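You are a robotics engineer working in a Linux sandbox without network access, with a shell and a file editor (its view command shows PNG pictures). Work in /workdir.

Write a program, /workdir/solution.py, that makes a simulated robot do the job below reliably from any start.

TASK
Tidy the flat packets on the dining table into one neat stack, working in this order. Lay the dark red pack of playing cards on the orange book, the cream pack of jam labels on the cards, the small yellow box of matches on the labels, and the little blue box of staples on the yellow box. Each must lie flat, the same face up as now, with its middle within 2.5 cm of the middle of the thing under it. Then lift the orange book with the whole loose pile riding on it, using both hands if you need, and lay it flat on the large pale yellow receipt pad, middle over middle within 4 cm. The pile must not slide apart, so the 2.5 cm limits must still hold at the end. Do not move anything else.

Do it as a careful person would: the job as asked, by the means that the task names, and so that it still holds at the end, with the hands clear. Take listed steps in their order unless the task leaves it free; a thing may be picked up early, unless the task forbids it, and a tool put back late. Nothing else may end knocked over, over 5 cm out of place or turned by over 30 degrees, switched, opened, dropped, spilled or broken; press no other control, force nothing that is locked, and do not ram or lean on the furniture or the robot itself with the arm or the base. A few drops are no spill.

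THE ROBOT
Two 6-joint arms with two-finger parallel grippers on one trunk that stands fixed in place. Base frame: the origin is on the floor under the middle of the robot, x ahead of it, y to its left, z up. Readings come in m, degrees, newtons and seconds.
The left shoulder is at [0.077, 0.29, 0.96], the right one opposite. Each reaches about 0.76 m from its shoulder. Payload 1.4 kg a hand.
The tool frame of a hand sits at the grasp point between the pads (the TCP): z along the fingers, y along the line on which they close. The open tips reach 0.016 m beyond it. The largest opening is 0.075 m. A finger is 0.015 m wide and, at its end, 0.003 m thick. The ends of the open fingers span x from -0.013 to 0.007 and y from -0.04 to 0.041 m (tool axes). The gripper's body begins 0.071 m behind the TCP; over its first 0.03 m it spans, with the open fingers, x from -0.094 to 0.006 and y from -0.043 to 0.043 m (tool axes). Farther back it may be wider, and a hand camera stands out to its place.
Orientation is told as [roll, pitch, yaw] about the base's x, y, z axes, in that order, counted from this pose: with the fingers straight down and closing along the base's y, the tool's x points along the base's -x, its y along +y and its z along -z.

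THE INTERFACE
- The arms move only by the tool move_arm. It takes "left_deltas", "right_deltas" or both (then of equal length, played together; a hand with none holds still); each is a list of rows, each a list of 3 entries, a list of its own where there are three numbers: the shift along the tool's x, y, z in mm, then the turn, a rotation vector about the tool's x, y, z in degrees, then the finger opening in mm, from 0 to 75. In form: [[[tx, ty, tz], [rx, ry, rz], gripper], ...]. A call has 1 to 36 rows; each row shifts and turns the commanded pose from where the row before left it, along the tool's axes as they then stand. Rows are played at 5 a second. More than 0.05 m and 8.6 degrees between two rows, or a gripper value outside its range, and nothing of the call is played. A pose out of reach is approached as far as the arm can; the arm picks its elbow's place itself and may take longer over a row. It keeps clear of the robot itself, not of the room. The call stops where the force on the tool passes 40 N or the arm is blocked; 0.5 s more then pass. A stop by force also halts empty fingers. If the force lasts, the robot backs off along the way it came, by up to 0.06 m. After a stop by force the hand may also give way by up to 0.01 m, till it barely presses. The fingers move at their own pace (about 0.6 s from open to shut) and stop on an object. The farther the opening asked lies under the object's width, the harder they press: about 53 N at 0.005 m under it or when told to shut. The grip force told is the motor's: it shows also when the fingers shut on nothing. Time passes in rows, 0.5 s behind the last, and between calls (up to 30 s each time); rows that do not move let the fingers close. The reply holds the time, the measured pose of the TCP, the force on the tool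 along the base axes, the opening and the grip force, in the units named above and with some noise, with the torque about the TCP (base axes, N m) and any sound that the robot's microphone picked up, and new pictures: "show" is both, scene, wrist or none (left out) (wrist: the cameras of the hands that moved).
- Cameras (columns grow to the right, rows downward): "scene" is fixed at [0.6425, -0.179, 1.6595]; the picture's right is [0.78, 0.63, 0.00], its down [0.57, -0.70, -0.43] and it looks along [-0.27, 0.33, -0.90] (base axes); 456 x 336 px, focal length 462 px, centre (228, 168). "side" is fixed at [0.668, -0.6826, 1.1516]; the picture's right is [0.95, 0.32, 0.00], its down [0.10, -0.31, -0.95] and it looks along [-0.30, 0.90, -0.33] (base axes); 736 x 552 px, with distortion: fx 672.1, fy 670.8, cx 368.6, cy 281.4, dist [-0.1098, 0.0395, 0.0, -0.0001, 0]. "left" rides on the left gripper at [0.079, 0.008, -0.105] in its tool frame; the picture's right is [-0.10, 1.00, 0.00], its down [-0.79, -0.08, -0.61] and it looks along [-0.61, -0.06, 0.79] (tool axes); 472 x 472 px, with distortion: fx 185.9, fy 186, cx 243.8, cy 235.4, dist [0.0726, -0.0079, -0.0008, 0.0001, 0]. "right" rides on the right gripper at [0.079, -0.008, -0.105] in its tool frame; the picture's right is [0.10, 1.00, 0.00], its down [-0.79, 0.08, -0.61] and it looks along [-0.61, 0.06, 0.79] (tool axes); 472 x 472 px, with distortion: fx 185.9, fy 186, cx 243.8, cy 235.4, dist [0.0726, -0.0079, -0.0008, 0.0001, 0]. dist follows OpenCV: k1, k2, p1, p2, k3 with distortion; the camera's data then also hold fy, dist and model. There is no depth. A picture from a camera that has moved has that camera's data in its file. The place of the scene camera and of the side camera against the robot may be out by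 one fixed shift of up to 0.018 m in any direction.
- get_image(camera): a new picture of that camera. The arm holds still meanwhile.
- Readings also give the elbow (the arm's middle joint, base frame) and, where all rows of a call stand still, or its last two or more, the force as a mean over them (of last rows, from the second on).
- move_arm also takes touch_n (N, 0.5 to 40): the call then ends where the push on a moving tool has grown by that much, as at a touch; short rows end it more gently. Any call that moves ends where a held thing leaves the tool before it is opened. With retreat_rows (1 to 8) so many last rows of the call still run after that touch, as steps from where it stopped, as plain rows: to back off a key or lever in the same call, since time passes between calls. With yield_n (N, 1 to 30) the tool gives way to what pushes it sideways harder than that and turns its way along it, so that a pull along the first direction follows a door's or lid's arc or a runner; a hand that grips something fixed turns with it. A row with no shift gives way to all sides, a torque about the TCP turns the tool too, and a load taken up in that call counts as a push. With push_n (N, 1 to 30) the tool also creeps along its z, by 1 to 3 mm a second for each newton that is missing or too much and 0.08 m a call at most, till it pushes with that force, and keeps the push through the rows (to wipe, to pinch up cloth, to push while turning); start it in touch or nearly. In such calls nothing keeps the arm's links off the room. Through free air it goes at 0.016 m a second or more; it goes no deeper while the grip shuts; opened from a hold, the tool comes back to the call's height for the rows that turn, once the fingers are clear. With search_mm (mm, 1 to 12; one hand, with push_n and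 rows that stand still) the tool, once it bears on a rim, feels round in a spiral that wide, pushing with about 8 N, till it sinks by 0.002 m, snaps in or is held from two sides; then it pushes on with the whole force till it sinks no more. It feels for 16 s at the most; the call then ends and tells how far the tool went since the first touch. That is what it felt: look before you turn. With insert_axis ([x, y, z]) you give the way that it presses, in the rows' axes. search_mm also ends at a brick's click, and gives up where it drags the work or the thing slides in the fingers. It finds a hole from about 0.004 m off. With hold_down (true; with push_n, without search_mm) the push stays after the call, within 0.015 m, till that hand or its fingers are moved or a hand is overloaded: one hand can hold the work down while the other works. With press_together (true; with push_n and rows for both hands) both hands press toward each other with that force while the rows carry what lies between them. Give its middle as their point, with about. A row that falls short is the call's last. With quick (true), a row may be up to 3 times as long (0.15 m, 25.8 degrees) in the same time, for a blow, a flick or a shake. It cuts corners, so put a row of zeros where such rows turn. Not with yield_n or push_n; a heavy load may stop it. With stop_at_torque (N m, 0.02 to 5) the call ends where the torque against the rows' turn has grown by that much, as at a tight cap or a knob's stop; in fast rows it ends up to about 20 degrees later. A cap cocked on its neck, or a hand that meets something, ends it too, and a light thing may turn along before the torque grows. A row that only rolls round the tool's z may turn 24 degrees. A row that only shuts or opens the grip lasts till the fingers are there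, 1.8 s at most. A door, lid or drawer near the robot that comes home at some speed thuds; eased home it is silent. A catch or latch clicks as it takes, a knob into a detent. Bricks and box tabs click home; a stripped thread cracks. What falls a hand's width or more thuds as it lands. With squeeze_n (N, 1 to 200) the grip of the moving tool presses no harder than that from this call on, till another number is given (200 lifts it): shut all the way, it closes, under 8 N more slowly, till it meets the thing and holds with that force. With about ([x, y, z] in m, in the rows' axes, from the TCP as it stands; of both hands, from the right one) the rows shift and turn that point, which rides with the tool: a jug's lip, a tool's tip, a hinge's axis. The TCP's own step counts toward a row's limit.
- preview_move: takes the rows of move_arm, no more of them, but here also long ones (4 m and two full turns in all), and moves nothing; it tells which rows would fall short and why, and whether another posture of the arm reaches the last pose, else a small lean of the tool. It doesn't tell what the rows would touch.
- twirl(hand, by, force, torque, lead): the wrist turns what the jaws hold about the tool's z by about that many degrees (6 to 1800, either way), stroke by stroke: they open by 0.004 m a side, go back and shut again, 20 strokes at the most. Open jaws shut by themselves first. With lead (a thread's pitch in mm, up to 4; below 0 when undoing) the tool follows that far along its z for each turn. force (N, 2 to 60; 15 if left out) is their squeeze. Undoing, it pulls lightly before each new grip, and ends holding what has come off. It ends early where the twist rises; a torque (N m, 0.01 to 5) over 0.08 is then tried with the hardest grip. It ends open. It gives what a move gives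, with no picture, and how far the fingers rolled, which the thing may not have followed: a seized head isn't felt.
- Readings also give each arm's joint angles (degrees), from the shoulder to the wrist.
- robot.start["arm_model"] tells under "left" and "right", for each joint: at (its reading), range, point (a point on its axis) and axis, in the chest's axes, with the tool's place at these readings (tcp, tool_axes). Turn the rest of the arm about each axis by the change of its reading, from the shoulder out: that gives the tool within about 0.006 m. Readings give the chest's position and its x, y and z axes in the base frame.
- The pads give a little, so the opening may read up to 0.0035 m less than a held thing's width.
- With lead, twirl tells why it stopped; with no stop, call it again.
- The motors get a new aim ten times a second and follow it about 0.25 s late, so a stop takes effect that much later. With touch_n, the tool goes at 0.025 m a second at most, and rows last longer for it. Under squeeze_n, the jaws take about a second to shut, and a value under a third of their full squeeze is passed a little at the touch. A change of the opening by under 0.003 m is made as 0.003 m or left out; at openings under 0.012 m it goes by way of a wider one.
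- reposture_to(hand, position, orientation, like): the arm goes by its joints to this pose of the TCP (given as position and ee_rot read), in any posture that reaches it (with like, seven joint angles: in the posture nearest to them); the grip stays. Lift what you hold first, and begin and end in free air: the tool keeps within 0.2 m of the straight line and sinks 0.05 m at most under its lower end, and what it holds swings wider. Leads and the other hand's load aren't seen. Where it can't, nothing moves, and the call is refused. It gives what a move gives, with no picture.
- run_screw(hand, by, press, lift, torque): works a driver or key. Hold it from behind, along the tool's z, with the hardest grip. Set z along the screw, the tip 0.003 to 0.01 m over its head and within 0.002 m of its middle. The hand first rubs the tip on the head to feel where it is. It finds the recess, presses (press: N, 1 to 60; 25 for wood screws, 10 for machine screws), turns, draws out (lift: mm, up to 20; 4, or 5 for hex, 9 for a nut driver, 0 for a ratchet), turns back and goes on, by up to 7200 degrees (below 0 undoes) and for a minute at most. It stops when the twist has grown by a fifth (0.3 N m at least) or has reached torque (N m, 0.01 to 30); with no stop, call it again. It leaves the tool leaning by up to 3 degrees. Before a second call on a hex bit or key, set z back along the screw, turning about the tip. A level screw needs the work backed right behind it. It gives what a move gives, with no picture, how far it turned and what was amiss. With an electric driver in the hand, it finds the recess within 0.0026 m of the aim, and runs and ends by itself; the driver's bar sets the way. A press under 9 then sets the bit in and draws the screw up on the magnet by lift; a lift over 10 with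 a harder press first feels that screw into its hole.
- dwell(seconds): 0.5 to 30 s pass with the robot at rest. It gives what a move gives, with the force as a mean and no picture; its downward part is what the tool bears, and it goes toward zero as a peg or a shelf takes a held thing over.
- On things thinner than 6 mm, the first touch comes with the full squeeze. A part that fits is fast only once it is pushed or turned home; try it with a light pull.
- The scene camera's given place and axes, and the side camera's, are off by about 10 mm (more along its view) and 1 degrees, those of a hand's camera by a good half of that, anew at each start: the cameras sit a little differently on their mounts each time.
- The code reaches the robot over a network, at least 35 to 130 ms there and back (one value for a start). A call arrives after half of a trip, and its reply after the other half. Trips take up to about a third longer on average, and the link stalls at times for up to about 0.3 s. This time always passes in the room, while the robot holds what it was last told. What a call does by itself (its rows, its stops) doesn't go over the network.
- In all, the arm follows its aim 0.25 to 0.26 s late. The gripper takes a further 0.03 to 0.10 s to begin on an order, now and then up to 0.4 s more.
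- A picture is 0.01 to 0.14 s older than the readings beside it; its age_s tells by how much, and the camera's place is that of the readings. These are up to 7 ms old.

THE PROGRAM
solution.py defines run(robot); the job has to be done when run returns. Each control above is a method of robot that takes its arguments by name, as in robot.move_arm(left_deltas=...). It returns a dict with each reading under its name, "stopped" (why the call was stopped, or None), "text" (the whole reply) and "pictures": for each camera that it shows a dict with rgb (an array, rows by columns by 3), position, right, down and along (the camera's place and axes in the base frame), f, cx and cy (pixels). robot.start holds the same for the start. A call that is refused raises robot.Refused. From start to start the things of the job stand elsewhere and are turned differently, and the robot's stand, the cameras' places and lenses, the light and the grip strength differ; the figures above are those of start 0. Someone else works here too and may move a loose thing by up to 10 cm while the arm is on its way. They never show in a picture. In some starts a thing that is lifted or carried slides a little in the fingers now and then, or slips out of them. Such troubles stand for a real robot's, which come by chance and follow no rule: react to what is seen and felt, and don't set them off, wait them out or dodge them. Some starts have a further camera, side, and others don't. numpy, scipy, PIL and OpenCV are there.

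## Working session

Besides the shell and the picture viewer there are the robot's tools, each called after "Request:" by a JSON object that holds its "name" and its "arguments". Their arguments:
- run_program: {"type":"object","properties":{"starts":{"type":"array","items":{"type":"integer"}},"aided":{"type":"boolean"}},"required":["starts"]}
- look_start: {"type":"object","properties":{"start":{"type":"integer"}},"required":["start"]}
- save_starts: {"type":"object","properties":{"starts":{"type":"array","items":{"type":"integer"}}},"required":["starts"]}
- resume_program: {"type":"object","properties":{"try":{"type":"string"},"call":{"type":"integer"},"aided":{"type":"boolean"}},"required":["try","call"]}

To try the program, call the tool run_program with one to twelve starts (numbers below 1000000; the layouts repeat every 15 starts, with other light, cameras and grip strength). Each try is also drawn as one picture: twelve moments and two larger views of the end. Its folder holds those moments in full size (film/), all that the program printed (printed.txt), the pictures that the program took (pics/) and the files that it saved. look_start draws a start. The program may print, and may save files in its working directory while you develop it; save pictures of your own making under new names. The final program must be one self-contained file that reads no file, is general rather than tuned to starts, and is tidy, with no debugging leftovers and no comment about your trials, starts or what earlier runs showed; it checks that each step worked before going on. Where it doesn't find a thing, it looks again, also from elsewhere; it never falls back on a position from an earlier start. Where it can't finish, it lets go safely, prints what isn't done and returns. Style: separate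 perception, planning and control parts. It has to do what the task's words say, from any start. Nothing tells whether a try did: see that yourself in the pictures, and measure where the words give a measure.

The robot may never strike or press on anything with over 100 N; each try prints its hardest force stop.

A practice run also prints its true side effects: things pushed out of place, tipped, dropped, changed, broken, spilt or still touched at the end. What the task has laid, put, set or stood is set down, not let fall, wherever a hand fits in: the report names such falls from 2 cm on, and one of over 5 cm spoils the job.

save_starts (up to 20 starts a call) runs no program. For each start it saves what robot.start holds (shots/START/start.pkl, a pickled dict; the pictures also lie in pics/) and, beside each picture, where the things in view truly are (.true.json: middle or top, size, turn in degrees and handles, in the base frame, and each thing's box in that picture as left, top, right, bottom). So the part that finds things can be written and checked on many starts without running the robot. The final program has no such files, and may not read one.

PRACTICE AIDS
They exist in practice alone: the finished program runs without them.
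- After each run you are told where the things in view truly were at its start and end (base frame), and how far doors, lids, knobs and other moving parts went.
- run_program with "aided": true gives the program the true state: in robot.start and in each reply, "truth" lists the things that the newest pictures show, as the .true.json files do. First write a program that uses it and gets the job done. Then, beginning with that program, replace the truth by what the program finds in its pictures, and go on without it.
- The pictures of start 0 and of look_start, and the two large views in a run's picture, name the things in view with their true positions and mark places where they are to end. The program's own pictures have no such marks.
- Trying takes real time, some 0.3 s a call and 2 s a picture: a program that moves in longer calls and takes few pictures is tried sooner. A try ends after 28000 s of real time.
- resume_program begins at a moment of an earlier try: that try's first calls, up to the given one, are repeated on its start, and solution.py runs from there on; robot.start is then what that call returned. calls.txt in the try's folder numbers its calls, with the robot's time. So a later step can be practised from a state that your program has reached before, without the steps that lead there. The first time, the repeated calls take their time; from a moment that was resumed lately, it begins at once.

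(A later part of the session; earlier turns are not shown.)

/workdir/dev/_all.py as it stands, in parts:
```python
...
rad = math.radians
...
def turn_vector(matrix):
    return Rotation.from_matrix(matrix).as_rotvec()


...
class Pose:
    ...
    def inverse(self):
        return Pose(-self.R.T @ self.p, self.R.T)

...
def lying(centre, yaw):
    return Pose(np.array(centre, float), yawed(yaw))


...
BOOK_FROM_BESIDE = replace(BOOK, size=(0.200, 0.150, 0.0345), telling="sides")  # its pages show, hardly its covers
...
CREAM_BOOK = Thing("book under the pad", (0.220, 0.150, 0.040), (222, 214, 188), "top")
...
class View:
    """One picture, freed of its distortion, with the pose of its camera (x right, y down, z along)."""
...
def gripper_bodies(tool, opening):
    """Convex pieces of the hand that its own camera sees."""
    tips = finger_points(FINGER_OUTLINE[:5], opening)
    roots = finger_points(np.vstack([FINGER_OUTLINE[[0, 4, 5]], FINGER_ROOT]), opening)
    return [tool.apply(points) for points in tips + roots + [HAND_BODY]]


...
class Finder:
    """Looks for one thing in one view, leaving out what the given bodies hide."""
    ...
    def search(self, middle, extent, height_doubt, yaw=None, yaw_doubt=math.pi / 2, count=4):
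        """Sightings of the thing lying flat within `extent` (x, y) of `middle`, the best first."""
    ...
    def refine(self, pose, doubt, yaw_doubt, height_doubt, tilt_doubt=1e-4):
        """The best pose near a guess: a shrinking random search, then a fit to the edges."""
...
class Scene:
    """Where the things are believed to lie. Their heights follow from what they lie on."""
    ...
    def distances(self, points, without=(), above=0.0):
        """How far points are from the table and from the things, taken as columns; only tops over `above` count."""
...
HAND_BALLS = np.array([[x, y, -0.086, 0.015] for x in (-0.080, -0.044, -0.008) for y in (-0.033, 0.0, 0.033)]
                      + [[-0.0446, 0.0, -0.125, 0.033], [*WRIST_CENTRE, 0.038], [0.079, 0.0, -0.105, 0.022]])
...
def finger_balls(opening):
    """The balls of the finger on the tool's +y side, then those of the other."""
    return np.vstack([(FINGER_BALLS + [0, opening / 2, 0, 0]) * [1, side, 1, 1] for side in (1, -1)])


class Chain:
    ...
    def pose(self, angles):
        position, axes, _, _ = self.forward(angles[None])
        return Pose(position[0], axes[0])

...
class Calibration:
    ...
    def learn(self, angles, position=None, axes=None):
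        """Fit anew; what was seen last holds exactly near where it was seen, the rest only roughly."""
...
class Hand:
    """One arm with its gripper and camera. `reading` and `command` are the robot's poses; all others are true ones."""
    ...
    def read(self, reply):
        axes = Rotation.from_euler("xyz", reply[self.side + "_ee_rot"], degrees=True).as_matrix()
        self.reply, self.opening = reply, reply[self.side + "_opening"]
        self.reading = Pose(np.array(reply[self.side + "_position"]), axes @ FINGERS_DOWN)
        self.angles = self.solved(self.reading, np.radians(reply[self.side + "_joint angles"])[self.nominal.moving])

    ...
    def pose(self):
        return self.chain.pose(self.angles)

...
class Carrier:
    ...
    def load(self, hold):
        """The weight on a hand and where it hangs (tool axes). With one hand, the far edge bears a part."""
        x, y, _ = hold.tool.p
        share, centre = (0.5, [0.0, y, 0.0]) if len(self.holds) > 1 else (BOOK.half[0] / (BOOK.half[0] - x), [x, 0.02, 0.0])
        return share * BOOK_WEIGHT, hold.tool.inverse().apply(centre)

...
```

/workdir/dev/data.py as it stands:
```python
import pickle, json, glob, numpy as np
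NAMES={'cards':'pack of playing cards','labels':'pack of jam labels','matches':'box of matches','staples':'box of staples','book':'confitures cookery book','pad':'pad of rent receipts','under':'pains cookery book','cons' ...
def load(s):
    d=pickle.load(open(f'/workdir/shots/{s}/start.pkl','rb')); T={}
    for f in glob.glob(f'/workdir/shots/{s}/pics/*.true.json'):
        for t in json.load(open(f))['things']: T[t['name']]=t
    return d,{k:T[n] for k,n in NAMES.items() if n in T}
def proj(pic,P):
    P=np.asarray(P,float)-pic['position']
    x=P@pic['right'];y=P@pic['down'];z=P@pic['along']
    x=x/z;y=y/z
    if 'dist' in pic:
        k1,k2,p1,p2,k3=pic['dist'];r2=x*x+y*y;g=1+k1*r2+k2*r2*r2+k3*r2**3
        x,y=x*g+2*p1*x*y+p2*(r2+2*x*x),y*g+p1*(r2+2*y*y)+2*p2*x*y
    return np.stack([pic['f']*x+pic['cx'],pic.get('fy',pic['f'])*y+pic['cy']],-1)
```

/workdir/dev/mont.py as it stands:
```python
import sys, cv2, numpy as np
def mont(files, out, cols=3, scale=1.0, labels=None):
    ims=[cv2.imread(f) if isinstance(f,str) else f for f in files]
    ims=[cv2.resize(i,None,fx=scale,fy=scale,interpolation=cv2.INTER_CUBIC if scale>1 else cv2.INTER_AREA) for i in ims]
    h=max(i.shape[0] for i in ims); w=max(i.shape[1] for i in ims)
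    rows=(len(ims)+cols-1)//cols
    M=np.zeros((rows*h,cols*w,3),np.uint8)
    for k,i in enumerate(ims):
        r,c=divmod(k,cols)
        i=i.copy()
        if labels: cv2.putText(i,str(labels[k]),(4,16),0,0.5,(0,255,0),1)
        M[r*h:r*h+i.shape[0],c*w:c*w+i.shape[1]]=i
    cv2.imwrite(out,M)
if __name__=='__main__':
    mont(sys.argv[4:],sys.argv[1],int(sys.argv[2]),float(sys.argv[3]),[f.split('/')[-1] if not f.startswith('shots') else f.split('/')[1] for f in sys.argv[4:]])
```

```bash
cd /workdir/runs; for r in 018_start5 018_start55; do awk '/book plan/{f=1} f' $r/log.txt | cut -c1-250; echo; done
```

```text
[232] book plan rooms 7.6882 [6, 10] pull [-0.007 -0.001  0.018] headings [75, -53] yaw -7.0 offset [-0.022 -0.006  0.064]
[238]   sight l book q 1.60 seen 0.77 [ 0.57  -0.035  0.805] yaw 0 tilt 0.0 err [ 0.4  5.5 -3. ] truetilt 90
[238]   gauge [-1.248 -2.517  2.983]
[244]   sight r book q 1.45 seen 0.81 [ 0.567 -0.04   0.807] yaw 0 tilt 0.0 err [-2.8 -0.1 -1.2] truetilt 90
[244]   gauge [2.036 3.068 1.241]
[247]   sight r book q 1.52 seen 1.00 [ 0.57 -0.04  0.81] yaw -0 tilt 0.0 err [-0.2  0.1  1.6] truetilt 90
[247]   gauge [-0.637  2.882 -1.612]
[266]    carry [ 0.568 -0.036  0.816] [ 0.133  3.113 -0.364] aim [ 0.565 -0.039  0.817] [ 2.048  3.727 -0.478] [(0.036, [4.0, 71.0, 95.0, -69.0, 19.0, 89.0])]
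[267]    carry [ 0.565 -0.039  0.824] [ 1.714  7.681 -1.223] aim [ 0.558 -0.041  0.828] [ 3.63   8.006 -0.333] [(0.036, [4.0, 69.0, 98.0, -71.0, 19.0, 94.0])]
[268]   watch l book q 1.62 seen 1.00 [ 0.567 -0.035  0.824] yaw -0 tilt 7.5 err [0.4 3.8 2. ] truetilt 82
[268]   watch [ 2.122  3.64  -0.369] [ 1.334  7.409 -0.348] believed [ 1.714  7.681 -1.223]
[269]    carry [ 0.563 -0.036  0.827] [ 2.278  8.806 -0.42 ] aim [ 0.553 -0.044  0.83 ] [ 4.347  9.29  -0.174] [(0.036, [4.0, 69.0, 99.0, -74.0, 19.0, 97.0])]
[270]   watch l book q 1.64 seen 1.00 [ 0.563 -0.035  0.827] yaw -0 tilt 9.2 err [0.5 4.5 1.9] truetilt 81
[270]   watch [-0.15   0.494 -0.456] [ 1.831  8.979 -0.362] believed [ 2.278  8.806 -0.42 ]
[270]   join -53.0 -0.08
[273]   watch l book q 1.60 seen 1.00 [ 0.562 -0.038  0.826] yaw -0 tilt 9.4 err [0.2 2.1 1.3] truetilt 81
[273]   watch [-0.312 -2.471 -0.548] [ 1.969  9.166 -0.61 ] believed [ 1.831  8.979 -0.362]
[289]    carry [ 0.564 -0.04   0.847] [ 0.832  3.903 -0.318] aim [ 0.553 -0.044  0.85 ] [3.04  3.273 0.42 ] [(0.036, [3.0, 65.0, 100.0, -73.0, 19.0, 93.0]), (0.036, [17.0, 59.0, 115.0, -76.0, 54.0, 87.0])]
[290]   watch l book q 1.53 seen 0.86 [ 0.565 -0.04   0.847] yaw -1 tilt 3.9 err [1.  1.7 1.9] truetilt 86
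[290]   watch [ 1.073 -0.967  0.336] [ 1.099  3.729 -1.397] believed [ 0.934  3.972 -0.295]
[291]    carry [ 0.572 -0.038  0.86 ] [ 0.398  3.444 -0.819] aim [ 0.565 -0.042  0.873] [2.696 2.171 0.842] [(0.036, [3.0, 63.0, 99.0, -67.0, 18.0, 91.0]), (0.0357, [17.0, 57.0, 115.0, -74.0, 55.0, 88.0])]
[292]    carry [ 0.59  -0.038  0.898] [ 0.62  -0.14  -0.315] aim [ 0.581 -0.041  0.906] [ 2.413 -0.023  1.379] [(0.036, [3.0, 60.0, 94.0, -63.0, 18.0, 91.0]), (0.0357, [16.0, 53.0, 112.0, -71.0, 54.0, 86.0])]
[293]   watch r book q 1.49 seen 0.81 [ 0.588 -0.039  0.897] yaw -0 tilt 1.0 err [-0.7  0.6  1.9] truetilt 90
[293]   watch [-2.779 -2.063  0.363] [ 0.838 -0.453 -0.462] believed [ 0.279  0.124 -0.17 ]
[294]    carry [ 0.595 -0.005  0.9  ] [ 0.521 -0.419 -0.883] aim [ 0.587 -0.005  0.906] [2.345 0.009 0.824] [(0.036, [7.0, 61.0, 92.0, -60.0, 22.0, 90.0]), (0.0357, [11.0, 53.0, 112.0, -70.0, 49.0, 87.0])]
[295]    carry [0.6   0.033 0.906] [ 0.367 -1.343 -1.742] aim [0.59  0.033 0.901] [ 2.372  0.061 -0.199] [(0.036, [12.0, 61.0, 90.0, -58.0, 27.0, 89.0]), (0.0357, [6.0, 53.0, 112.0, -71.0, 43.0, 87.0])]
[296]    carry [0.604 0.067 0.898] [ 0.59  -1.176 -3.046] aim [0.595 0.068 0.89 ] [ 2.427  0.717 -1.419] [(0.036, [16.0, 63.0, 86.0, -58.0, 33.0, 90.0]), (0.0357, [1.0, 55.0, 109.0, -70.0, 36.0, 87.0])]
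[297]    carry [0.61  0.104 0.896] [ 0.644 -1.031 -4.052] aim [0.6   0.105 0.886] [ 2.267  1.316 -2.494] [(0.036, [20.0, 66.0, 81.0, -56.0, 38.0, 90.0]), (0.0357, [-4.0, 56.0, 106.0, -68.0, 30.0, 87.0])]
[298]    carry [0.615 0.141 0.892] [ 0.146 -0.017 -5.565] aim [0.605 0.142 0.883] [ 1.995  1.879 -3.627] [(0.036, [24.0, 68.0, 76.0, -51.0, 43.0, 90.0]), (0.0357, [-9.0, 59.0, 101.0, -64.0, 24.0, 87.0])]
[299]    carry [0.619 0.176 0.893] [-0.024 -0.032 -6.321] aim [0.61  0.176 0.884] [ 1.927  1.877 -4.424] [(0.036, [27.0, 71.0, 69.0, -47.0, 47.0, 90.0]), (0.0357, [-13.0, 61.0, 96.0, -62.0, 19.0, 88.0])]
[300]   watch l book q 1.55 seen 0.86 [0.62  0.178 0.894] yaw -7 tilt 0.7 err [-0.7  6.   4.4] truetilt 89
[300]   watch [ 1.146  2.618 -0.112] [-0.702 -0.131 -7.177] believed [-0.293 -0.256 -6.563]
[301]   sight r pad q 1.73 seen 0.62 [0.649 0.183 0.832] yaw 91 tilt 0.0 err [2.1 2.6 3.3] truetilt 0
[301]   gauge [-7.123 -0.428 -3.328]
[301]   watch r book q 1.42 seen 0.83 [0.617 0.177 0.89 ] yaw -6 tilt 1.1 err [-4.2  4.  -0.4] truetilt 89
[301]   watch [-2.153 -0.45  -2.405] [-1.076 -0.117 -5.892] believed [-0.984 -0.233 -7.258]
[301] book place [-0.024 -0.004  0.024] 0.0326 [array([-0.061, -0.047,  0.001]), array([-0.062,  0.052,  0.005])]
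[302]    carry [0.618 0.178 0.872] [-0.718  0.51  -6.266] aim [0.611 0.178 0.868] [ 2.546  1.919 -5.04 ] [(0.036, [27.0, 74.0, 67.0, -48.0, 48.0, 91.0]), (0.0357, [-14.0, 64.0, 94.0, -61.0, 19.0, 86.0])]
[303]    lower [-0.085  0.155 10.123] [-0.793  0.906 -6.26 ] aim [0.611 0.178 0.86 ]
[304]    lower [0.078 0.063 2.582] [-0.65   0.748 -6.31 ] aim [0.611 0.178 0.852]
[305]    lower [0.916 0.307 1.572] [-0.52   0.203 -6.416] aim [0.611 0.178 0.847]
[306]   watch r book q 1.53 seen 0.81 [0.616 0.174 0.856] yaw -7 tilt 0.5 err [-7.1  0.4  1.2] truetilt 89
[306]   watch [-3.34  -3.998  1.236] [-0.468 -0.054 -6.993] believed [-0.481  0.073 -6.441]
[310]   bite right 0.0303 0.003
[318]   watch r book q 1.62 seen 1.00 [0.623 0.178 0.854] yaw -7 tilt 1.0 err [-0.   3.6  1.3] truetilt 90
[318]   watch [ 6.5    3.975 -0.121] [ 0.758 -0.7   -6.563] believed [-0.496 -0.012 -7.143]
[318]   bite right -0.0337 0.0013
[320]   bite left 0.0219 0.0039
[328]   watch l book q 1.54 seen 1.00 [0.623 0.186 0.856] yaw -5 tilt 0.2 err [-0.2 12.4  3. ] truetilt 90
[328]   watch [-0.149  8.793  1.744] [ 0.113  0.22  -5.386] believed [ 0.758 -0.7   -6.563]
[328]   bite left -0.0237 0.0002
[340]   sight l book q 1.94 seen 0.80 [0.622 0.177 0.854] yaw -7 tilt 0.0 err [-1.5  2.7  1.5] truetilt 90
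[340]   gauge [ 1.338  9.683 -1.46 ]
[340]   glance l pad q 0.62 seen 0.20 [0.637 0.191 0.829] yaw 91 tilt 0.0 err [-9.7 11.4 -0.1] truetilt 0
[340]   sight l staples q 1.81 seen 0.90 [0.621 0.188 0.921] yaw -19 tilt 0.0 err [ 4.8 12.8 -1.8] truetilt 0
[340] scene book [0.623 0.186 0.853] -7 [ 0 12]; pad [0.642 0.182 0.829] 91 [-5  2]; cream [0.642 0.182 0.803] 0 [-5  2]; binder [0.637 0.204 0.766] -0 ; lower [ 0.574 -0.009  0.77 ] -0 [4 1]; laptop [ 0.625 -0.452  0.765] -3 ; cards [0.626 0.184 0.8

[205] book plan rooms -0.274 [-4, -1] pull [-0.019 -0.001  0.018] headings [75, -56] yaw -7.0 offset [-0.022 -0.006  0.064]
[211]   sight l book q 1.38 seen 0.94 [ 0.572 -0.09   0.808] yaw 1 tilt 0.0 err [ 2.3  0.3 -0.3] truetilt 90
[211]   gauge [-1.726  1.98   0.336]
[217]   sight r book q 1.57 seen 0.83 [ 0.568 -0.09   0.808] yaw -0 tilt 0.0 err [-2.   0.2  0.1] truetilt 90
[217]   gauge [ 2.561  2.038 -0.077]
[222]   sight r book q 1.55 seen 1.00 [ 0.575 -0.087  0.808] yaw -1 tilt 0.0 err [ 5.4  3.4 -0.1] truetilt 90
[222]   gauge [-4.838 -1.136  0.148]
[245]    carry [ 0.564 -0.087  0.816] [ 0.396  4.231 -0.693] aim [ 0.561 -0.09   0.819] [ 2.1    3.292 -0.142] [(0.0358, [-3.0, 68.0, 103.0, -81.0, 10.0, 90.0])]
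[246]    carry [ 0.553 -0.088  0.823] [ 1.56   7.647 -0.927] aim [ 0.548 -0.092  0.83 ] [3.516 6.786 0.254] [(0.0358, [-4.0, 66.0, 107.0, -85.0, 10.0, 94.0])]
[247]   watch l book q 1.73 seen 1.00 [ 0.551 -0.085  0.823] yaw -1 tilt 7.9 err [-2.3  5.3  0.7] truetilt 82
[247]   watch [-1.826  3.613 -0.243] [ 1.999  7.667 -1.173] believed [ 1.56   7.647 -0.927]
[248]    carry [ 0.549 -0.087  0.825] [ 2.218  9.17  -0.775] aim [ 0.548 -0.096  0.833] [3.839 7.902 0.949] [(0.0358, [-4.0, 65.0, 108.0, -83.0, 10.0, 95.0])]
[249]   watch l book q 1.71 seen 1.00 [ 0.549 -0.086  0.825] yaw 1 tilt 9.3 err [-1.7  4.8  0.2] truetilt 81
[249]   watch [0.103 0.645 0.203] [1.972 9.139 0.589] believed [ 2.218  9.17  -0.775]
[249]   join -56.0 0.0443
[252]   watch l book q 1.65 seen 1.00 [ 0.548 -0.089  0.825] yaw -0 tilt 9.1 err [-2.6  2.4  0.4] truetilt 81
[252]   watch [-0.837 -2.447  0.155] [ 1.869  8.868 -0.621] believed [1.972 9.139 0.589]
[268]    carry [ 0.551 -0.091  0.845] [ 1.555  5.619 -0.733] aim [ 0.548 -0.096  0.853] [2.578 2.129 1.472] [(0.0358, [-4.0, 62.0, 109.0, -83.0, 9.0, 93.0]), (0.0358, [25.0, 55.0, 120.0, -82.0, 59.0, 90.0])]
[269]   watch l book q 1.64 seen 0.81 [ 0.552 -0.093  0.846] yaw -1 tilt 6.3 err [-1.1  1.6  2.5] truetilt 84
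[269]   watch [ 1.009 -1.854  1.373] [ 1.613  6.117 -0.839] believed [ 1.462  5.912 -0.684]
[270]    carry [ 0.568 -0.092  0.868] [ 0.96   2.488 -0.039] aim [ 0.568 -0.093  0.877] [2.036 0.203 1.772] [(0.0358, [-4.0, 60.0, 105.0, -79.0, 9.0, 91.0]), (0.0358, [24.0, 54.0, 117.0, -81.0, 59.0, 89.0])]
[271]    carry [ 0.589 -0.087  0.895] [-0.343 -0.461  0.478] aim [ 0.59  -0.089  0.901] [ 1.416 -1.333  1.824] [(0.0358, [-3.0, 57.0, 100.0, -69.0, 9.0, 87.0]), (0.0358, [22.0, 54.0, 113.0, -81.0, 57.0, 89.0])]
[272]   watch r book q 1.24 seen 0.88 [ 0.587 -0.081  0.898] yaw 2 tilt 0.9 err [-1.9  9.7  7.1] truetilt 90
[272]   watch [-1.105  3.339  1.609] [ 0.546 -0.692  2.089] believed [-0.045 -0.089  0.508]
[273]    carry [ 0.595 -0.052  0.901] [ 0.124 -0.986 -0.438] aim [ 0.595 -0.054  0.901] [ 1.413 -1.334  1.157] [(0.0358, [1.0, 58.0, 99.0, -71.0, 14.0, 87.0]), (0.0358, [17.0, 53.0, 113.0, -81.0, 51.0, 89.0])]
[274]    carry [ 0.6   -0.015  0.901] [ 0.33  -0.994 -1.565] aim [ 0.599 -0.016  0.895] [ 1.328 -0.801  0.242] [(0.0358, [5.0, 58.0, 98.0, -71.0, 20.0, 88.0]), (0.0358, [12.0, 53.0, 114.0, -82.0, 45.0, 89.0])]
[275]    carry [0.603 0.02  0.898] [ 0.526 -0.746 -2.539] aim [0.604 0.019 0.888] [ 1.129 -0.244 -0.76 ] [(0.0358, [10.0, 59.0, 97.0, -70.0, 25.0, 88.0]), (0.0358, [7.0, 54.0, 113.0, -82.0, 39.0, 89.0])]
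[276]    carry [0.609 0.055 0.895] [ 0.222 -0.573 -3.88 ] aim [0.611 0.054 0.884] [ 0.816  0.186 -1.944] [(0.0358, [14.0, 60.0, 94.0, -68.0, 31.0, 87.0]), (0.0358, [1.0, 56.0, 110.0, -82.0, 32.0, 91.0])]
[277]    carry [0.616 0.091 0.895] [ 0.349 -0.345 -5.113] aim [0.618 0.09  0.883] [ 0.692  0.514 -3.055] [(0.0358, [18.0, 62.0, 90.0, -65.0, 36.0, 88.0]), (0.0358, [-4.0, 58.0, 106.0, -80.0, 26.0, 91.0])]
[278]    carry [0.621 0.126 0.893] [ 0.475 -0.097 -6.298] aim [0.623 0.125 0.881] [ 0.498  0.718 -4.175] [(0.0358, [22.0, 64.0, 85.0, -63.0, 41.0, 88.0]), (0.0358, [-8.0, 60.0, 102.0, -78.0, 20.0, 92.0])]
[279]   watch l book q 1.66 seen 0.79 [0.62  0.124 0.885] yaw -7 tilt 1.0 err [-2.7  4.5  0.4] truetilt 91
[279]   watch [ 0.377 -1.498 -7.852] [-0.34  -0.989 -7.234] believed [ 0.577 -0.283 -6.853]
[280]   sight r pad q 1.31 seen 0.39 [0.66  0.129 0.832] yaw 89 tilt 0.0 err [14.7 -2.3  3. ] truetilt 0
[280]   watch r book q 1.28 seen 0.86 [0.625 0.13  0.895] yaw -5 tilt 1.8 err [ 2.1 11.1 10.1] truetilt 91
[280]   watch [ 1.275  6.839 12.664] [ 0.448 -1.788 -4.841] believed [-1.048 -1.318 -7.412]
[280] book place [-0.024 -0.008  0.024] 0.0258 [array([-0.059, -0.048,  0.01 ]), array([-0.068,  0.051,  0.004])]
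[281]    carry [0.621 0.124 0.872] [-0.805 -0.105 -7.319] aim [0.619 0.125 0.872] [ 1.121  1.466 -3.935] [(0.0358, [22.0, 66.0, 85.0, -64.0, 41.0, 89.0]), (0.0358, [-8.0, 60.0, 102.0, -76.0, 20.0, 90.0])]
[282]    lower [ 0.331  0.322 13.41 ] [-0.635  0.008 -7.317] aim [0.619 0.125 0.864]
[283]    lower [-0.841  0.61   0.819] [-0.809  1.04  -7.274] aim [0.619 0.125 0.856]
[284]    lower [-0.11   1.044 -0.181] [-0.671  0.563 -7.27 ] aim [0.619 0.125 0.852]
[285]   watch r book q 1.27 seen 0.86 [0.624 0.131 0.858] yaw -5 tilt 1.7 err [ 4.9 11.1  2.5] truetilt 89
[285]   watch [3.542 6.798 7.693] [-0.837  1.51  -4.522] believed [-1.03   0.67  -7.218]
[289]   bite right 0.0259 0.009
[296]   watch r book q 1.55 seen 1.00 [0.621 0.123 0.855] yaw -6 tilt 0.8 err [3.1 2.9 0.9] truetilt 90
[296]   watch [-0.034  1.189  6.952] [ 0.448 -0.667 -5.552] believed [-1.034  0.512 -7.469]
[296]   bite right -0.0294 0.0005
[298]   bite left 0.0206 -0.0007
[305]   watch l book q 1.49 seen 1.00 [0.616 0.13  0.854] yaw -5 tilt 0.5 err [-2.2  9.7  0.6] truetilt 90
[305]   watch [-5.29   6.791 -1.301] [-0.138 -0.446 -4.59 ] believed [ 0.448 -0.667 -5.552]
[305]   bite left -0.0271 -0.0004
[317]   sight l book q 2.03 seen 0.80 [0.619 0.124 0.854] yaw -6 tilt 0.0 err [1.3 3.5 0.7] truetilt 90
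[317]   gauge [-3.485  6.22  -0.675]
[317]   glance l pad q 0.87 seen 0.12 [0.634 0.144 0.832] yaw 97 tilt 0.0 err [-11.2  12.8   2.5] truetilt 0
[317]   glance l matches q 1.52 seen 0.67 [0.585 0.121 0.914] yaw -21 tilt 0.0 err [-23.9  -0.8   9.4] truetilt 0
[317]   sight l staples q 1.81 seen 0.89 [0.612 0.135 0.922] yaw -21 tilt 0.0 err [ 2.6 10.8 -1.2] truetilt 0
[317] scene book [0.616 0.13  0.853] -6 [-2 10]; pad [0.643 0.132 0.829] 90 [-2  1]; cream [0.641 0.132 0.803] 0 [-4  1]; binder [0.638 0.153 0.766] 0 ; lower [ 0.57  -0.056  0.77 ] -0 [0 4]; laptop [ 0.625 -0.497  0.765] -3 ; cards [0.614 0.13  0.87
```

```bash
cd /workdir/dev; cat > moved.py <<'EOF'
import sys,pickle,numpy as np
for run in sys.argv[1:]:
    rec=pickle.load(open(f'/workdir/runs/{run}/rec.pkl','rb')); last={}; print(run)
    for i,(n,k,o) in enumerate(rec[:-1]):
        for t in o.get('truth') or []:
            if any(w in t['name'] for w in ('pad','conserves','pains','red display book')) and 'cover' not in t['name']:
                c=np.array(t['centre'])
                if t['name'] in last and np.linalg.norm(c-last[t['name']][1])>0.0012: print('  ',t['name'],'between',last[t['name']][0],i,(c-last[t['name']][1]).round(4),t.get('yaw'))
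                if o.get('pictures') or t['name'] not in last: last[t['name']]=(i,c)
EOF
python3 moved.py 018_start5 018_start55 018_start14 013_start12 013_start4 012_start8 | cut -c1-150 | awk '!s[$0]++' | head -60
```

```text
018_start5
   pad of rent receipts between 273 289 [0.002 0.    0.   ] -180.0
   conserves cookery book between 273 289 [0.002 0.    0.   ] 119.0
   pad of rent receipts between 273 290 [0.002 0.    0.   ] -180.0
   conserves cookery book between 273 290 [0.002 0.    0.   ] 124.0
   pad of rent receipts between 290 291 [0.003 0.    0.   ] -179.0
   conserves cookery book between 290 291 [0.003 0.    0.   ] -149.0
   pad of rent receipts between 290 292 [0.005 0.    0.   ] -178.0
   conserves cookery book between 290 292 [0.005 0.    0.   ] 110.0
   pad of rent receipts between 290 293 [0.005 0.    0.   ] -178.0
   conserves cookery book between 290 293 [0.005 0.    0.   ] 110.0
018_start55
   pad of rent receipts between 269 270 [0.005 0.001 0.   ] -179.0
   conserves cookery book between 269 270 [0.005 0.001 0.   ] 109.0
   pad of rent receipts between 269 271 [0.005 0.001 0.   ] -179.0
   conserves cookery book between 269 271 [0.005 0.001 0.   ] 109.0
   pad of rent receipts between 269 272 [0.005 0.001 0.   ] -179.0
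   conserves cookery book between 269 272 [0.005 0.001 0.   ] 109.0
   pad of rent receipts between 285 288 [ 0.    -0.001  0.001] -179.0
   pad of rent receipts between 285 291 [ 0.    -0.001  0.001] -179.0
   pad of rent receipts between 285 292 [ 0.    -0.001  0.001] -179.0
018_start14
   pad of rent receipts between 286 297 [ 0.001 -0.001  0.   ] -180.0
   conserves cookery book between 286 297 [ 0.001 -0.001  0.   ] 89.0
   pad of rent receipts between 286 298 [ 0.002 -0.001  0.   ] -179.0
   conserves cookery book between 286 298 [ 0.002 -0.001  0.   ] 88.0
   pad of rent receipts between 286 299 [ 0.002 -0.002  0.   ] -179.0
   conserves cookery book between 286 299 [ 0.003 -0.002  0.   ] 94.0
   pad of rent receipts between 286 300 [ 0.002 -0.002  0.   ] -179.0
   conserves cookery book between 286 300 [ 0.003 -0.002  0.   ] 99.0
   pad of rent receipts between 286 301 [ 0.003 -0.002  0.   ] -179.0
   conserves cookery book between 286 301 [ 0.003 -0.002  0.   ] 104.0
   pad of rent receipts between 286 302 [ 0.004 -0.002  0.   ] -178.0
   conserves cookery book between 286 302 [ 0.004 -0.002  0.   ] 106.0
   pad of rent receipts between 286 303 [ 0.005 -0.002  0.   ] -178.0
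   conserves cookery book between 286 303 [ 0.005 -0.002  0.   ] -142.0
   pad of rent receipts between 286 304 [ 0.006 -0.002  0.   ] -178.0
   conserves cookery book between 286 304 [ 0.006 -0.002  0.   ] -73.0
   pad of rent receipts between 286 305 [ 0.006 -0.002  0.   ] -178.0
   conserves cookery book between 286 305 [ 0.006 -0.002  0.   ] -73.0
   pad of rent receipts between 286 306 [ 0.006 -0.002  0.   ] -178.0
   conserves cookery book between 286 306 [ 0.006 -0.002  0.   ] -73.0
   pad of rent receipts between 286 307 [ 0.006 -0.002  0.   ] -178.0
   conserves cookery book between 286 307 [ 0.006 -0.002  0.   ] -73.0
   pad of rent receipts between 286 308 [ 0.006 -0.002  0.   ] -178.0
   conserves cookery book between 286 308 [ 0.006 -0.002  0.   ] -73.0
   pad of rent receipts between 286 309 [ 0.006 -0.002  0.   ] -178.0
   conserves cookery book between 286 309 [ 0.006 -0.002  0.   ] -73.0
   pad of rent receipts between 286 310 [ 0.006 -0.002  0.   ] -178.0
   conserves cookery book between 286 310 [ 0.006 -0.002  0.   ] -73.0
   pad of rent receipts between 286 311 [ 0.006 -0.002  0.   ] -178.0
   conserves cookery book between 286 311 [ 0.006 -0.002  0.   ] -73.0
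   pad of rent receipts between 286 312 [ 0.006 -0.002  0.   ] -178.0
   conserves cookery book between 286 312 [ 0.006 -0.002  0.   ] -73.0
   pad of rent receipts between 286 313 [ 0.006 -0.002  0.   ] -178.0
   conserves cookery book between 286 313 [ 0.006 -0.002  0.   ] -73.0
   pad of rent receipts between 286 314 [ 0.006 -0.002  0.   ] -178.0
   conserves cookery book between 286 314 [ 0.006 -0.002  0.   ] -73.0
   pad of rent receipts between 286 315 [ 0.006 -0.002  0.   ] -178.0
   conserves cookery book between 286 315 [ 0.006 -0.002  0.   ] -73.0
```

```bash
cd /workdir/dev; cat bk2.py | head -50; cat > touch.py <<'EOF'
"""touch.py run a b : model clearance of the left hand from the cream book, with the hand placed by the book's truth"""
from lib import *
run=sys.argv[1]; a,b=int(sys.argv[2]),int(sys.argv[3])
rec=pickle.load(open(f'../runs/{run}/rec.pkl','rb'))
class R: start=rec[0][2]
h=Hand(R,'left')
notes=[n for _,k,_ in rec for n in k.get('notes',[]) if n[0]=='watch' and n[2]=='left' and n[1]<=a]
n=notes[-1]; o=rec[n[1]][2]; h.read(o)
T={t['name']:t for t in o['truth']}
err=n[4]-np.array(T['confitures cookery book']['centre'])
true=Pose(n[6]-err,n[7])*h.mount.inverse()
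h.calibration.learn(h.angles,axes=true.R); h.calibration.learn(h.angles,position=true.p)
print('call',n[1],'err',err,'fit',h.pose.p-true.p)
for i in range(a,b+1):
    o=rec[i][2]; h.read(o); T={t['name']:t for t in o['truth']}
    c=T.get('conserves cookery book') or T.get('pad of rent receipts')
    sc=Scene(); sc.poses={CREAM_BOOK:lying([*c['centre'][:2],0.803],rad(2))}
    hp=h.pose
    def g(balls):
        d=sc.distances(hp.p+balls[:,:3]@hp.R.T,above=0.76)-balls[:,3]; return f"{1000*d.min():5.1f} ball {balls[d.argmin()]}"
    print(i,hp.p,np.round(c['centre'],4),g(finger_balls(h.opening)),g(HAND_BALLS), o['left_ft_force'])
EOF
OMP_NUM_THREADS=1 python3 touch.py 018_start5 273 293; OMP_NUM_THREADS=1 python3 touch.py 018_start14 290 303;  OMP_NUM_THREADS=1 python3 touch.py 018_start55 262 272
```

```text
from lib import *
for r in sys.argv[1:]:
    rec=pickle.load(open(f'../runs/{r}/rec.pkl','rb')); print('==',r)
    on=False;base=None;lastl=0
    for i,(n,k,o) in enumerate(rec[1:-1],1):
        tool=read_pose(o,'right')
        rows=k.get('right_deltas')
        if rows: on=rows[-1][2]==0 and abs(tool.R[2,2])<0.3
        if not on: base=None; continue
        T={t['name']:t for t in o.get('truth') or []}
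        b=T.get('confitures cookery book'); c=T.get('pack of playing cards') or T.get('box of staples')
        if b is None: continue
        rel=tool.inverse().apply(b['centre'])
        if base is None: base=rel
        if rows: print(i,f"{o['time_s']:.1f}",'rel',(1000*(rel-base)).round(0),'c',b['centre'],'tilt',c and c['tilt'],'op',o['right_opening'],o['left_opening'],'gf',o['right_grip_force'],'F',o['right_ft_force'],'M',o['right_moment'], 'LF',o['left_ft_force'][2])
call 273 err [0.    0.002 0.001] fit [ 0. -0. -0.]
273 [0.468 0.064 0.845] [0.64  0.18  0.803]  32.7 ball [-0.075  0.039 -0.06   0.013]  40.4 ball [-0.08   0.033 -0.086  0.015] [-2.2, 1.5, 2.0]
274 [0.472 0.055 0.843] [0.64  0.18  0.803]  28.9 ball [-0.075  0.039 -0.06   0.013]  36.3 ball [-0.08   0.    -0.086  0.015] [-3.7, 2.2, 3.5]
275 [0.473 0.051 0.842] [0.64  0.18  0.803]  27.4 ball [-0.075  0.039 -0.06   0.013]  34.8 ball [-0.08   0.    -0.086  0.015] [-3.2, 1.6, 4.2]
276 [0.477 0.049 0.842] [0.64  0.18  0.803]  23.9 ball [-0.075  0.039 -0.06   0.013]  31.2 ball [-0.08   0.    -0.086  0.015] [-3.3, 2.1, 2.9]
277 [0.479 0.046 0.841] [0.64  0.18  0.803]  21.4 ball [-0.075  0.039 -0.06   0.013]  28.6 ball [-0.08   0.    -0.086  0.015] [-1.4, 1.8, 2.2]
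278 [0.482 0.042 0.84 ] [0.64  0.18  0.803]  18.9 ball [-0.075  0.039 -0.06   0.013]  25.8 ball [-0.08   0.    -0.086  0.015] [-3.3, 1.7, 4.7]
279 [0.485 0.04  0.84 ] [0.64  0.18  0.803]  15.3 ball [-0.075  0.039 -0.06   0.013]  22.7 ball [-0.08   0.    -0.086  0.015] [-4.4, 2.4, 5.9]
280 [0.486 0.037 0.84 ] [0.64  0.18  0.803]  14.9 ball [-0.075  0.039 -0.06   0.013]  22.4 ball [-0.08   0.033 -0.086  0.015] [-1.2, 0.9, 1.7]
281 [0.487 0.035 0.841] [0.64  0.18  0.803]  13.5 ball [-0.075  0.039 -0.06   0.013]  21.0 ball [-0.08   0.033 -0.086  0.015] [-2.5, 0.5, 3.3]
282 [0.488 0.032 0.839] [0.64  0.18  0.803]  12.7 ball [-0.075  0.039 -0.06   0.013]  20.1 ball [-0.08   0.    -0.086  0.015] [-2.8, 1.3, 3.7]
283 [0.49  0.031 0.839] [0.64  0.18  0.803]  10.5 ball [-0.075  0.039 -0.06   0.013]  17.9 ball [-0.08   0.    -0.086  0.015] [-3.1, 1.0, 2.4]
284 [0.491 0.029 0.839] [0.64  0.18  0.803]  10.2 ball [-0.075  0.039 -0.06   0.013]  17.6 ball [-0.08   0.    -0.086  0.015] [-3.0, 0.9, 3.1]
285 [0.493 0.027 0.838] [0.64  0.18  0.803]   8.2 ball [-0.075  0.039 -0.06   0.013]  15.5 ball [-0.08   0.    -0.086  0.015] [-2.7, 2.0, 2.6]
286 [0.493 0.027 0.838] [0.64  0.18  0.803]   7.0 ball [-0.075  0.031 -0.06   0.013]  15.5 ball [-0.08   0.    -0.086  0.015] [-3.0, 1.4, 2.1]
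287 [0.493 0.027 0.838] [0.64  0.18  0.803]   7.0 ball [-0.075  0.031 -0.06   0.013]  15.5 ball [-0.08   0.    -0.086  0.015] [-3.1, 1.7, 1.5]
288 [0.493 0.027 0.84 ] [0.64  0.18  0.803]   6.5 ball [-0.075  0.031 -0.06   0.013]  15.2 ball [-0.08   0.033 -0.086  0.015] [-2.7, -0.3, -6.4]
289 [0.494 0.025 0.852] [0.642 0.18  0.803]   5.7 ball [-0.075  0.031 -0.06   0.013]  14.6 ball [-0.08   0.033 -0.086  0.015] [-0.6, 1.4, -3.1]
290 [0.494 0.025 0.852] [0.642 0.18  0.803]   5.8 ball [-0.075  0.031 -0.06   0.013]  14.7 ball [-0.08   0.033 -0.086  0.015] [-0.2, 0.4, -3.9]
291 [0.501 0.027 0.864] [0.645 0.18  0.803]   4.7 ball [-0.075  0.031 -0.06   0.013]  12.6 ball [-0.08   0.033 -0.086  0.015] [-2.4, -0.7, -7.6]
292 [0.518 0.027 0.898] [0.647 0.18  0.803]  31.1 ball [-0.075  0.031 -0.06   0.013]  28.2 ball [-0.08   0.033 -0.086  0.015] [-5.1, 0.4, -5.7]
293 [0.518 0.027 0.898] [0.647 0.18  0.803]  31.3 ball [-0.075  0.031 -0.06   0.013]  28.4 ball [-0.08   0.033 -0.086  0.015] [-2.8, 0.0, -6.2]
call 286 err [-0.016  0.009  0.005] fit [-0. -0.  0.]
290 [ 0.482 -0.065  0.843] [0.64  0.08  0.803]  16.8 ball [-0.075  0.04  -0.06   0.013]  23.7 ball [-0.08   0.033 -0.086  0.015] [-4.3, 3.6, 4.1]
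291 [ 0.485 -0.07   0.842] [0.64  0.08  0.803]  14.2 ball [-0.075  0.04  -0.06   0.013]  21.2 ball [-0.08   0.033 -0.086  0.015] [-3.8, 4.4, 5.1]
292 [ 0.486 -0.072  0.842] [0.64  0.08  0.803]  12.8 ball [-0.075  0.04  -0.06   0.013]  19.7 ball [-0.08   0.033 -0.086  0.015] [-4.0, 3.9, 4.9]
293 [ 0.489 -0.075  0.842] [0.64  0.08  0.803]  10.2 ball [-0.075  0.04  -0.06   0.013]  17.2 ball [-0.08   0.033 -0.086  0.015] [-1.6, 3.1, 2.8]
294 [ 0.49  -0.077  0.842] [0.64  0.08  0.803]   8.9 ball [-0.075  0.04  -0.06   0.013]  15.8 ball [-0.08   0.033 -0.086  0.015] [-2.0, 0.9, 1.4]
295 [ 0.492 -0.08   0.842] [0.64  0.08  0.803]   7.7 ball [-0.075  0.04  -0.06   0.013]  14.6 ball [-0.08   0.033 -0.086  0.015] [-3.6, 2.5, 4.1]
296 [ 0.492 -0.082  0.84 ] [0.64  0.08  0.803]   7.2 ball [-0.075  0.04  -0.06   0.013]  14.1 ball [-0.08   0.033 -0.086  0.015] [-4.1, 3.7, 3.6]
297 [ 0.493 -0.083  0.84 ] [0.641 0.079 0.803]   7.5 ball [-0.075  0.04  -0.06   0.013]  14.3 ball [-0.08   0.033 -0.086  0.015] [-3.5, 2.8, 3.4]
298 [ 0.495 -0.085  0.84 ] [0.642 0.079 0.803]   6.8 ball [-0.075  0.04  -0.06   0.013]  13.6 ball [-0.08   0.033 -0.086  0.015] [-4.3, 3.3, 2.2]
299 [ 0.495 -0.086  0.84 ] [0.643 0.078 0.803]   6.6 ball [-0.075  0.031 -0.06   0.013]  14.9 ball [-0.08   0.033 -0.086  0.015] [-2.9, 2.1, 1.8]
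300 [ 0.495 -0.086  0.84 ] [0.643 0.078 0.803]   6.6 ball [-0.075  0.031 -0.06   0.013]  14.9 ball [-0.08   0.033 -0.086  0.015] [-3.1, 1.5, 2.0]
301 [ 0.496 -0.086  0.843] [0.643 0.078 0.803]   5.3 ball [-0.075  0.031 -0.06   0.013]  13.7 ball [-0.08   0.033 -0.086  0.015] [-1.6, 1.7, -4.4]
302 [ 0.493 -0.084  0.837] [0.644 0.078 0.803]   6.9 ball [-0.075  0.031 -0.06   0.013]  14.5 ball [-0.08   0.    -0.086  0.015] [0.2, -0.8, -2.0]
303 [ 0.496 -0.083  0.856] [0.645 0.078 0.803]   2.2 ball [-0.075  0.031 -0.06   0.013]   9.9 ball [-0.08   0.033 -0.086  0.015] [-1.0, -1.2, -6.3]
call 252 err [-0.003  0.002  0.   ] fit [-0.  0. -0.]
262 [ 0.481 -0.019  0.839] [0.64  0.13  0.803]  15.5 ball [-0.075  0.039 -0.06   0.013]  21.5 ball [-0.08   0.    -0.086  0.015] [-2.2, 1.7, 2.4]
263 [ 0.481 -0.021  0.838] [0.64  0.13  0.803]  15.4 ball [-0.075  0.039 -0.06   0.013]  20.7 ball [-0.08   0.    -0.086  0.015] [-2.7, 2.0, 2.7]
264 [ 0.482 -0.024  0.838] [0.64  0.13  0.803]  14.2 ball [-0.075  0.039 -0.06   0.013]  19.7 ball [-0.08   0.    -0.086  0.015] [-1.3, 0.9, 0.9]
265 [ 0.482 -0.023  0.839] [0.64  0.13  0.803]  12.8 ball [-0.075  0.031 -0.06   0.013]  19.7 ball [-0.08   0.    -0.086  0.015] [-2.8, 2.1, 2.9]
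266 [ 0.482 -0.024  0.839] [0.64  0.13  0.803]  12.8 ball [-0.075  0.031 -0.06   0.013]  19.7 ball [-0.08   0.    -0.086  0.015] [-2.1, 1.3, 3.8]
267 [ 0.483 -0.024  0.842] [0.64  0.13  0.803]  11.3 ball [-0.075  0.031 -0.06   0.013]  18.7 ball [-0.08   0.033 -0.086  0.015] [-2.4, 1.8, -4.9]
268 [ 0.485 -0.026  0.856] [0.64  0.13  0.803]   7.3 ball [-0.075  0.031 -0.06   0.013]  14.5 ball [-0.08   0.033 -0.086  0.015] [1.8, -1.6, -10.5]
269 [ 0.485 -0.026  0.856] [0.64  0.13  0.803]   7.4 ball [-0.075  0.031 -0.06   0.013]  14.6 ball [-0.08   0.033 -0.086  0.015] [2.2, -1.2, -9.0]
270 [ 0.501 -0.025  0.872] [0.645 0.131 0.803]   8.3 ball [-0.075  0.031 -0.06   0.013]  10.6 ball [-0.08   0.033 -0.086  0.015] [-0.5, -0.7, -6.5]
271 [ 0.521 -0.019  0.893] [0.645 0.131 0.803]  26.5 ball [-0.075  0.031 -0.06   0.013]  22.1 ball [-0.08   0.033 -0.086  0.015] [-1.3, 1.7, -5.8]
272 [ 0.522 -0.019  0.893] [0.645 0.131 0.803]  26.4 ball [-0.075  0.031 -0.06   0.013]  22.0 ball [-0.08   0.033 -0.086  0.015] [-2.3, 0.5, -5.8]
```

```bash
cd /workdir/runs; for r in 011_* 012_* 013_* 016_* 018_*; do echo "$r"; awk '/book plan/{f=1} f' $r/log.txt | grep -E "(sight|watch) l book" | head -2 | cut -c1-130; done
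```

```text
011_start16
011_start22
011_start3
[340]   sight l book q 1.55 seen 0.54 [ 0.578 -0.088  0.807] yaw 0 tilt 0.0 err [ 7.7  1.6 -0.9] truetilt 90
[372]   watch l book q 1.39 seen 0.88 [ 0.573 -0.091  0.822] yaw 0 tilt 1.4 err [ 0.7 -2.5 -0.7] truetilt 91
011_start5
[255]   sight l book q 1.62 seen 0.62 [ 0.574 -0.034  0.807] yaw 1 tilt 0.0 err [ 4.3  5.5 -1. ] truetilt 90
[284]   watch l book q 1.36 seen 0.80 [ 0.565 -0.033  0.818] yaw 2 tilt 1.5 err [-0.7  1.8 -0.1] truetilt 89
012_start16
[186]   sight l book q 1.38 seen 0.43 [ 0.57  -0.091  0.806] yaw 0 tilt 0.0 err [-0.9 -1.5 -1.7] truetilt 90
[227]   sight l book q 1.99 seen 0.86 [ 0.569 -0.091  0.809] yaw 0 tilt 0.0 err [-1.6 -1.2  1.2] truetilt 90
012_start22
[198]   sight l book q 1.51 seen 0.50 [ 0.574 -0.039  0.805] yaw -0 tilt 0.0 err [ 3.6  1.1 -3. ] truetilt 90
[224]   watch l book q 1.33 seen 0.68 [ 0.57  -0.037  0.816] yaw 1 tilt 2.1 err [ 2.9  1.3 -0. ] truetilt 89
012_start3
[235]   sight l book q 1.57 seen 0.46 [ 0.574 -0.086  0.807] yaw -0 tilt 0.0 err [ 3.5  3.8 -1.3] truetilt 90
[267]   watch l book q 1.41 seen 0.73 [ 0.573 -0.09   0.823] yaw -1 tilt 1.2 err [ 4.8 -1.7 -0. ] truetilt 90
012_start8
[251]   sight l book q 1.64 seen 0.52 [ 0.575 -0.141  0.806] yaw 0 tilt 0.0 err [ 5.5 -0.8 -2.4] truetilt 90
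[283]   watch l book q 1.35 seen 0.67 [ 0.569 -0.134  0.814] yaw 3 tilt 1.4 err [ 7.2  0.2 -1. ] truetilt 89
013_start12
[201]   sight l book q 1.79 seen 0.60 [ 0.572 -0.096  0.805] yaw 0 tilt 0.0 err [ 2.4 -5.8 -3.3] truetilt 90
[233]   watch l book q 1.55 seen 0.88 [ 0.572 -0.088  0.824] yaw -0 tilt 1.4 err [0.5 1.4 0.2] truetilt 91
013_start14
013_start32
[220]   sight l book q 1.63 seen 0.56 [ 0.569 -0.04   0.807] yaw 1 tilt 0.0 err [-1.5 -0.1 -1. ] truetilt 90
[253]   watch l book q 1.44 seen 0.76 [ 0.576 -0.039  0.826] yaw 1 tilt 2.5 err [ 5.6 -2.3 -2. ] truetilt 91
013_start4
[182]   sight l book q 1.45 seen 0.51 [ 0.575 -0.091  0.805] yaw 1 tilt 0.0 err [ 5.2 -1.5 -3.1] truetilt 90
[215]   watch l book q 1.47 seen 0.71 [ 0.573 -0.09   0.818] yaw 0 tilt 2.2 err [ 1.1 -0.9 -1.2] truetilt 90
013_start5
[190]   sight l book q 1.60 seen 0.61 [ 0.572 -0.037  0.804] yaw 0 tilt 0.0 err [ 2.5  3.3 -3.8] truetilt 90
[217]   watch l book q 1.45 seen 0.83 [ 0.571 -0.035  0.813] yaw 2 tilt 2.0 err [ 7.2 -0.3 -1.8] truetilt 89
013_start51
[196]   sight l book q 1.49 seen 0.53 [ 0.571 -0.09   0.806] yaw -0 tilt 0.0 err [ 1.  -0.  -2.4] truetilt 90
[228]   watch l book q 1.32 seen 0.64 [ 0.573 -0.085  0.827] yaw 1 tilt 0.4 err [2.3 2.2 1.1] truetilt 89
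013_start54
[278]   sight l book q 1.67 seen 0.59 [ 0.577 -0.09   0.805] yaw 0 tilt 0.0 err [ 7.2  0.1 -3. ] truetilt 90
[310]   watch l book q 1.28 seen 0.80 [ 0.569 -0.082  0.816] yaw 2 tilt 4.6 err [ 1.8  0.2 -2.7] truetilt 88
013_start55
016_start5
[190]   sight l book q 1.50 seen 0.77 [ 0.568 -0.035  0.805] yaw 1 tilt 0.0 err [-1.8  5.1 -2.6] truetilt 90
[216]   watch l book q 1.32 seen 0.98 [ 0.582 -0.05   0.806] yaw -3 tilt 6.8 err [ 10.4 -11.1  -9.1] truetilt 86
018_start14
[241]   sight l book q 1.61 seen 0.74 [ 0.585 -0.147  0.804] yaw 0 tilt 0.0 err [15.1 -6.7 -3.8] truetilt 90
[279]   watch l book q 1.66 seen 1.00 [ 0.535 -0.126  0.829] yaw 1 tilt 8.3 err [-16.2  11.6   5.4] truetilt 82
018_start5
[238]   sight l book q 1.60 seen 0.77 [ 0.57  -0.035  0.805] yaw 0 tilt 0.0 err [ 0.4  5.5 -3. ] truetilt 90
[268]   watch l book q 1.62 seen 1.00 [ 0.567 -0.035  0.824] yaw -0 tilt 7.5 err [0.4 3.8 2. ] truetilt 82
018_start55
[211]   sight l book q 1.38 seen 0.94 [ 0.572 -0.09   0.808] yaw 1 tilt 0.0 err [ 2.3  0.3 -0.3] truetilt 90
[247]   watch l book q 1.73 seen 1.00 [ 0.551 -0.085  0.823] yaw -1 tilt 7.9 err [-2.3  5.3  0.7] truetilt 82
```

```bash
cd /workdir/dev; cat > q1.py <<'EOF'
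from lib import *
rec=pickle.load(open('../runs/018_start14/rec.pkl','rb'))
notes=[n for _,k,_ in rec for n in k.get('notes',[])]
n=[n for n in notes if n[1]==241][0]; o=rec[241][2]
class R: start=rec[0][2]
h=Hand(R,'left'); h.read(o); v=View(o['pictures']['left']); v.camera=Pose(n[6],n[7]); v.bodies=gripper_bodies(v.camera*h.mount.inverse(),h.opening)
known=lying([0.57,-0.138,0.808],0)
f=Finder(v,BOOK_FROM_BESIDE,v.bodies)
for d in (0.002,0.003,0.004,0.006,0.006,0.009):
    for tilt in (1e-4,rad(1)):
        s=f.refine(known,d,rad(2),0.004,tilt); print(d,tilt,(s.pose.p-known.p)*1000,np.degrees(turn_vector(s.pose.R)),f"{s.score:.2f} {s.support:.2f} {s.fill:.2f} {s.seen:.2f} q {s.quality:.2f}")
for s in f.search(known.p,(0.022,0.022),0.008,0.0,rad(6),count=2): print((s.pose.p-known.p)*1000,np.degrees(turn_vector(s.pose.R)),f"{s.score:.2f} {s.support:.2f} {s.fill:.2f} {s.seen:.2f} q {s.quality:.2f}")
EOF
OMP_NUM_THREADS=1 python3 q1.py
```

```text
0.002 0.0001 [ 3.042 -3.242  0.952] [-0.    -0.     0.559] 0.85 0.61 0.56 0.96 q 1.46
0.002 0.017453292519943295 [ 2.892 -2.852  1.579] [-0.558 -0.446  0.648] 0.83 0.67 0.56 0.96 q 1.50
0.003 0.0001 [ 3.244 -3.409  0.844] [-0.    -0.     0.548] 0.85 0.61 0.57 0.96 q 1.46
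0.003 0.017453292519943295 [ 3.114 -3.12   1.404] [-0.61  -0.368  0.586] 0.84 0.69 0.56 0.96 q 1.53
0.004 0.0001 [ 3.236 -3.393  0.877] [-0.    -0.     0.546] 0.85 0.62 0.57 0.96 q 1.47
0.004 0.017453292519943295 [ 3.235 -3.2    1.333] [-0.612 -0.36   0.58 ] 0.84 0.69 0.56 0.96 q 1.53
0.006 0.0001 [ 8.971 -5.773 -1.37 ] [-0.    -0.     1.051] 0.87 0.62 0.59 0.96 q 1.49
0.006 0.017453292519943295 [ 3.257 -3.29   1.223] [-0.602 -0.287  0.539] 0.84 0.70 0.56 0.96 q 1.54
0.006 0.0001 [ 3.358 -3.462  0.828] [-0.    -0.     0.551] 0.86 0.61 0.57 0.96 q 1.47
0.006 0.017453292519943295 [ 3.238 -3.243  1.244] [-0.587 -0.3    0.551] 0.84 0.71 0.56 0.96 q 1.55
0.009 0.0001 [ 9.053 -5.853 -1.409] [-0.    -0.     1.033] 0.87 0.62 0.59 0.96 q 1.49
0.009 0.017453292519943295 [ 3.293 -3.363  1.175] [-0.628 -0.276  0.517] 0.86 0.69 0.56 0.96 q 1.54
[ 9.145 -6.005 -1.471] [-0.     0.     1.029] 0.87 0.62 0.60 0.96 q 1.49
```

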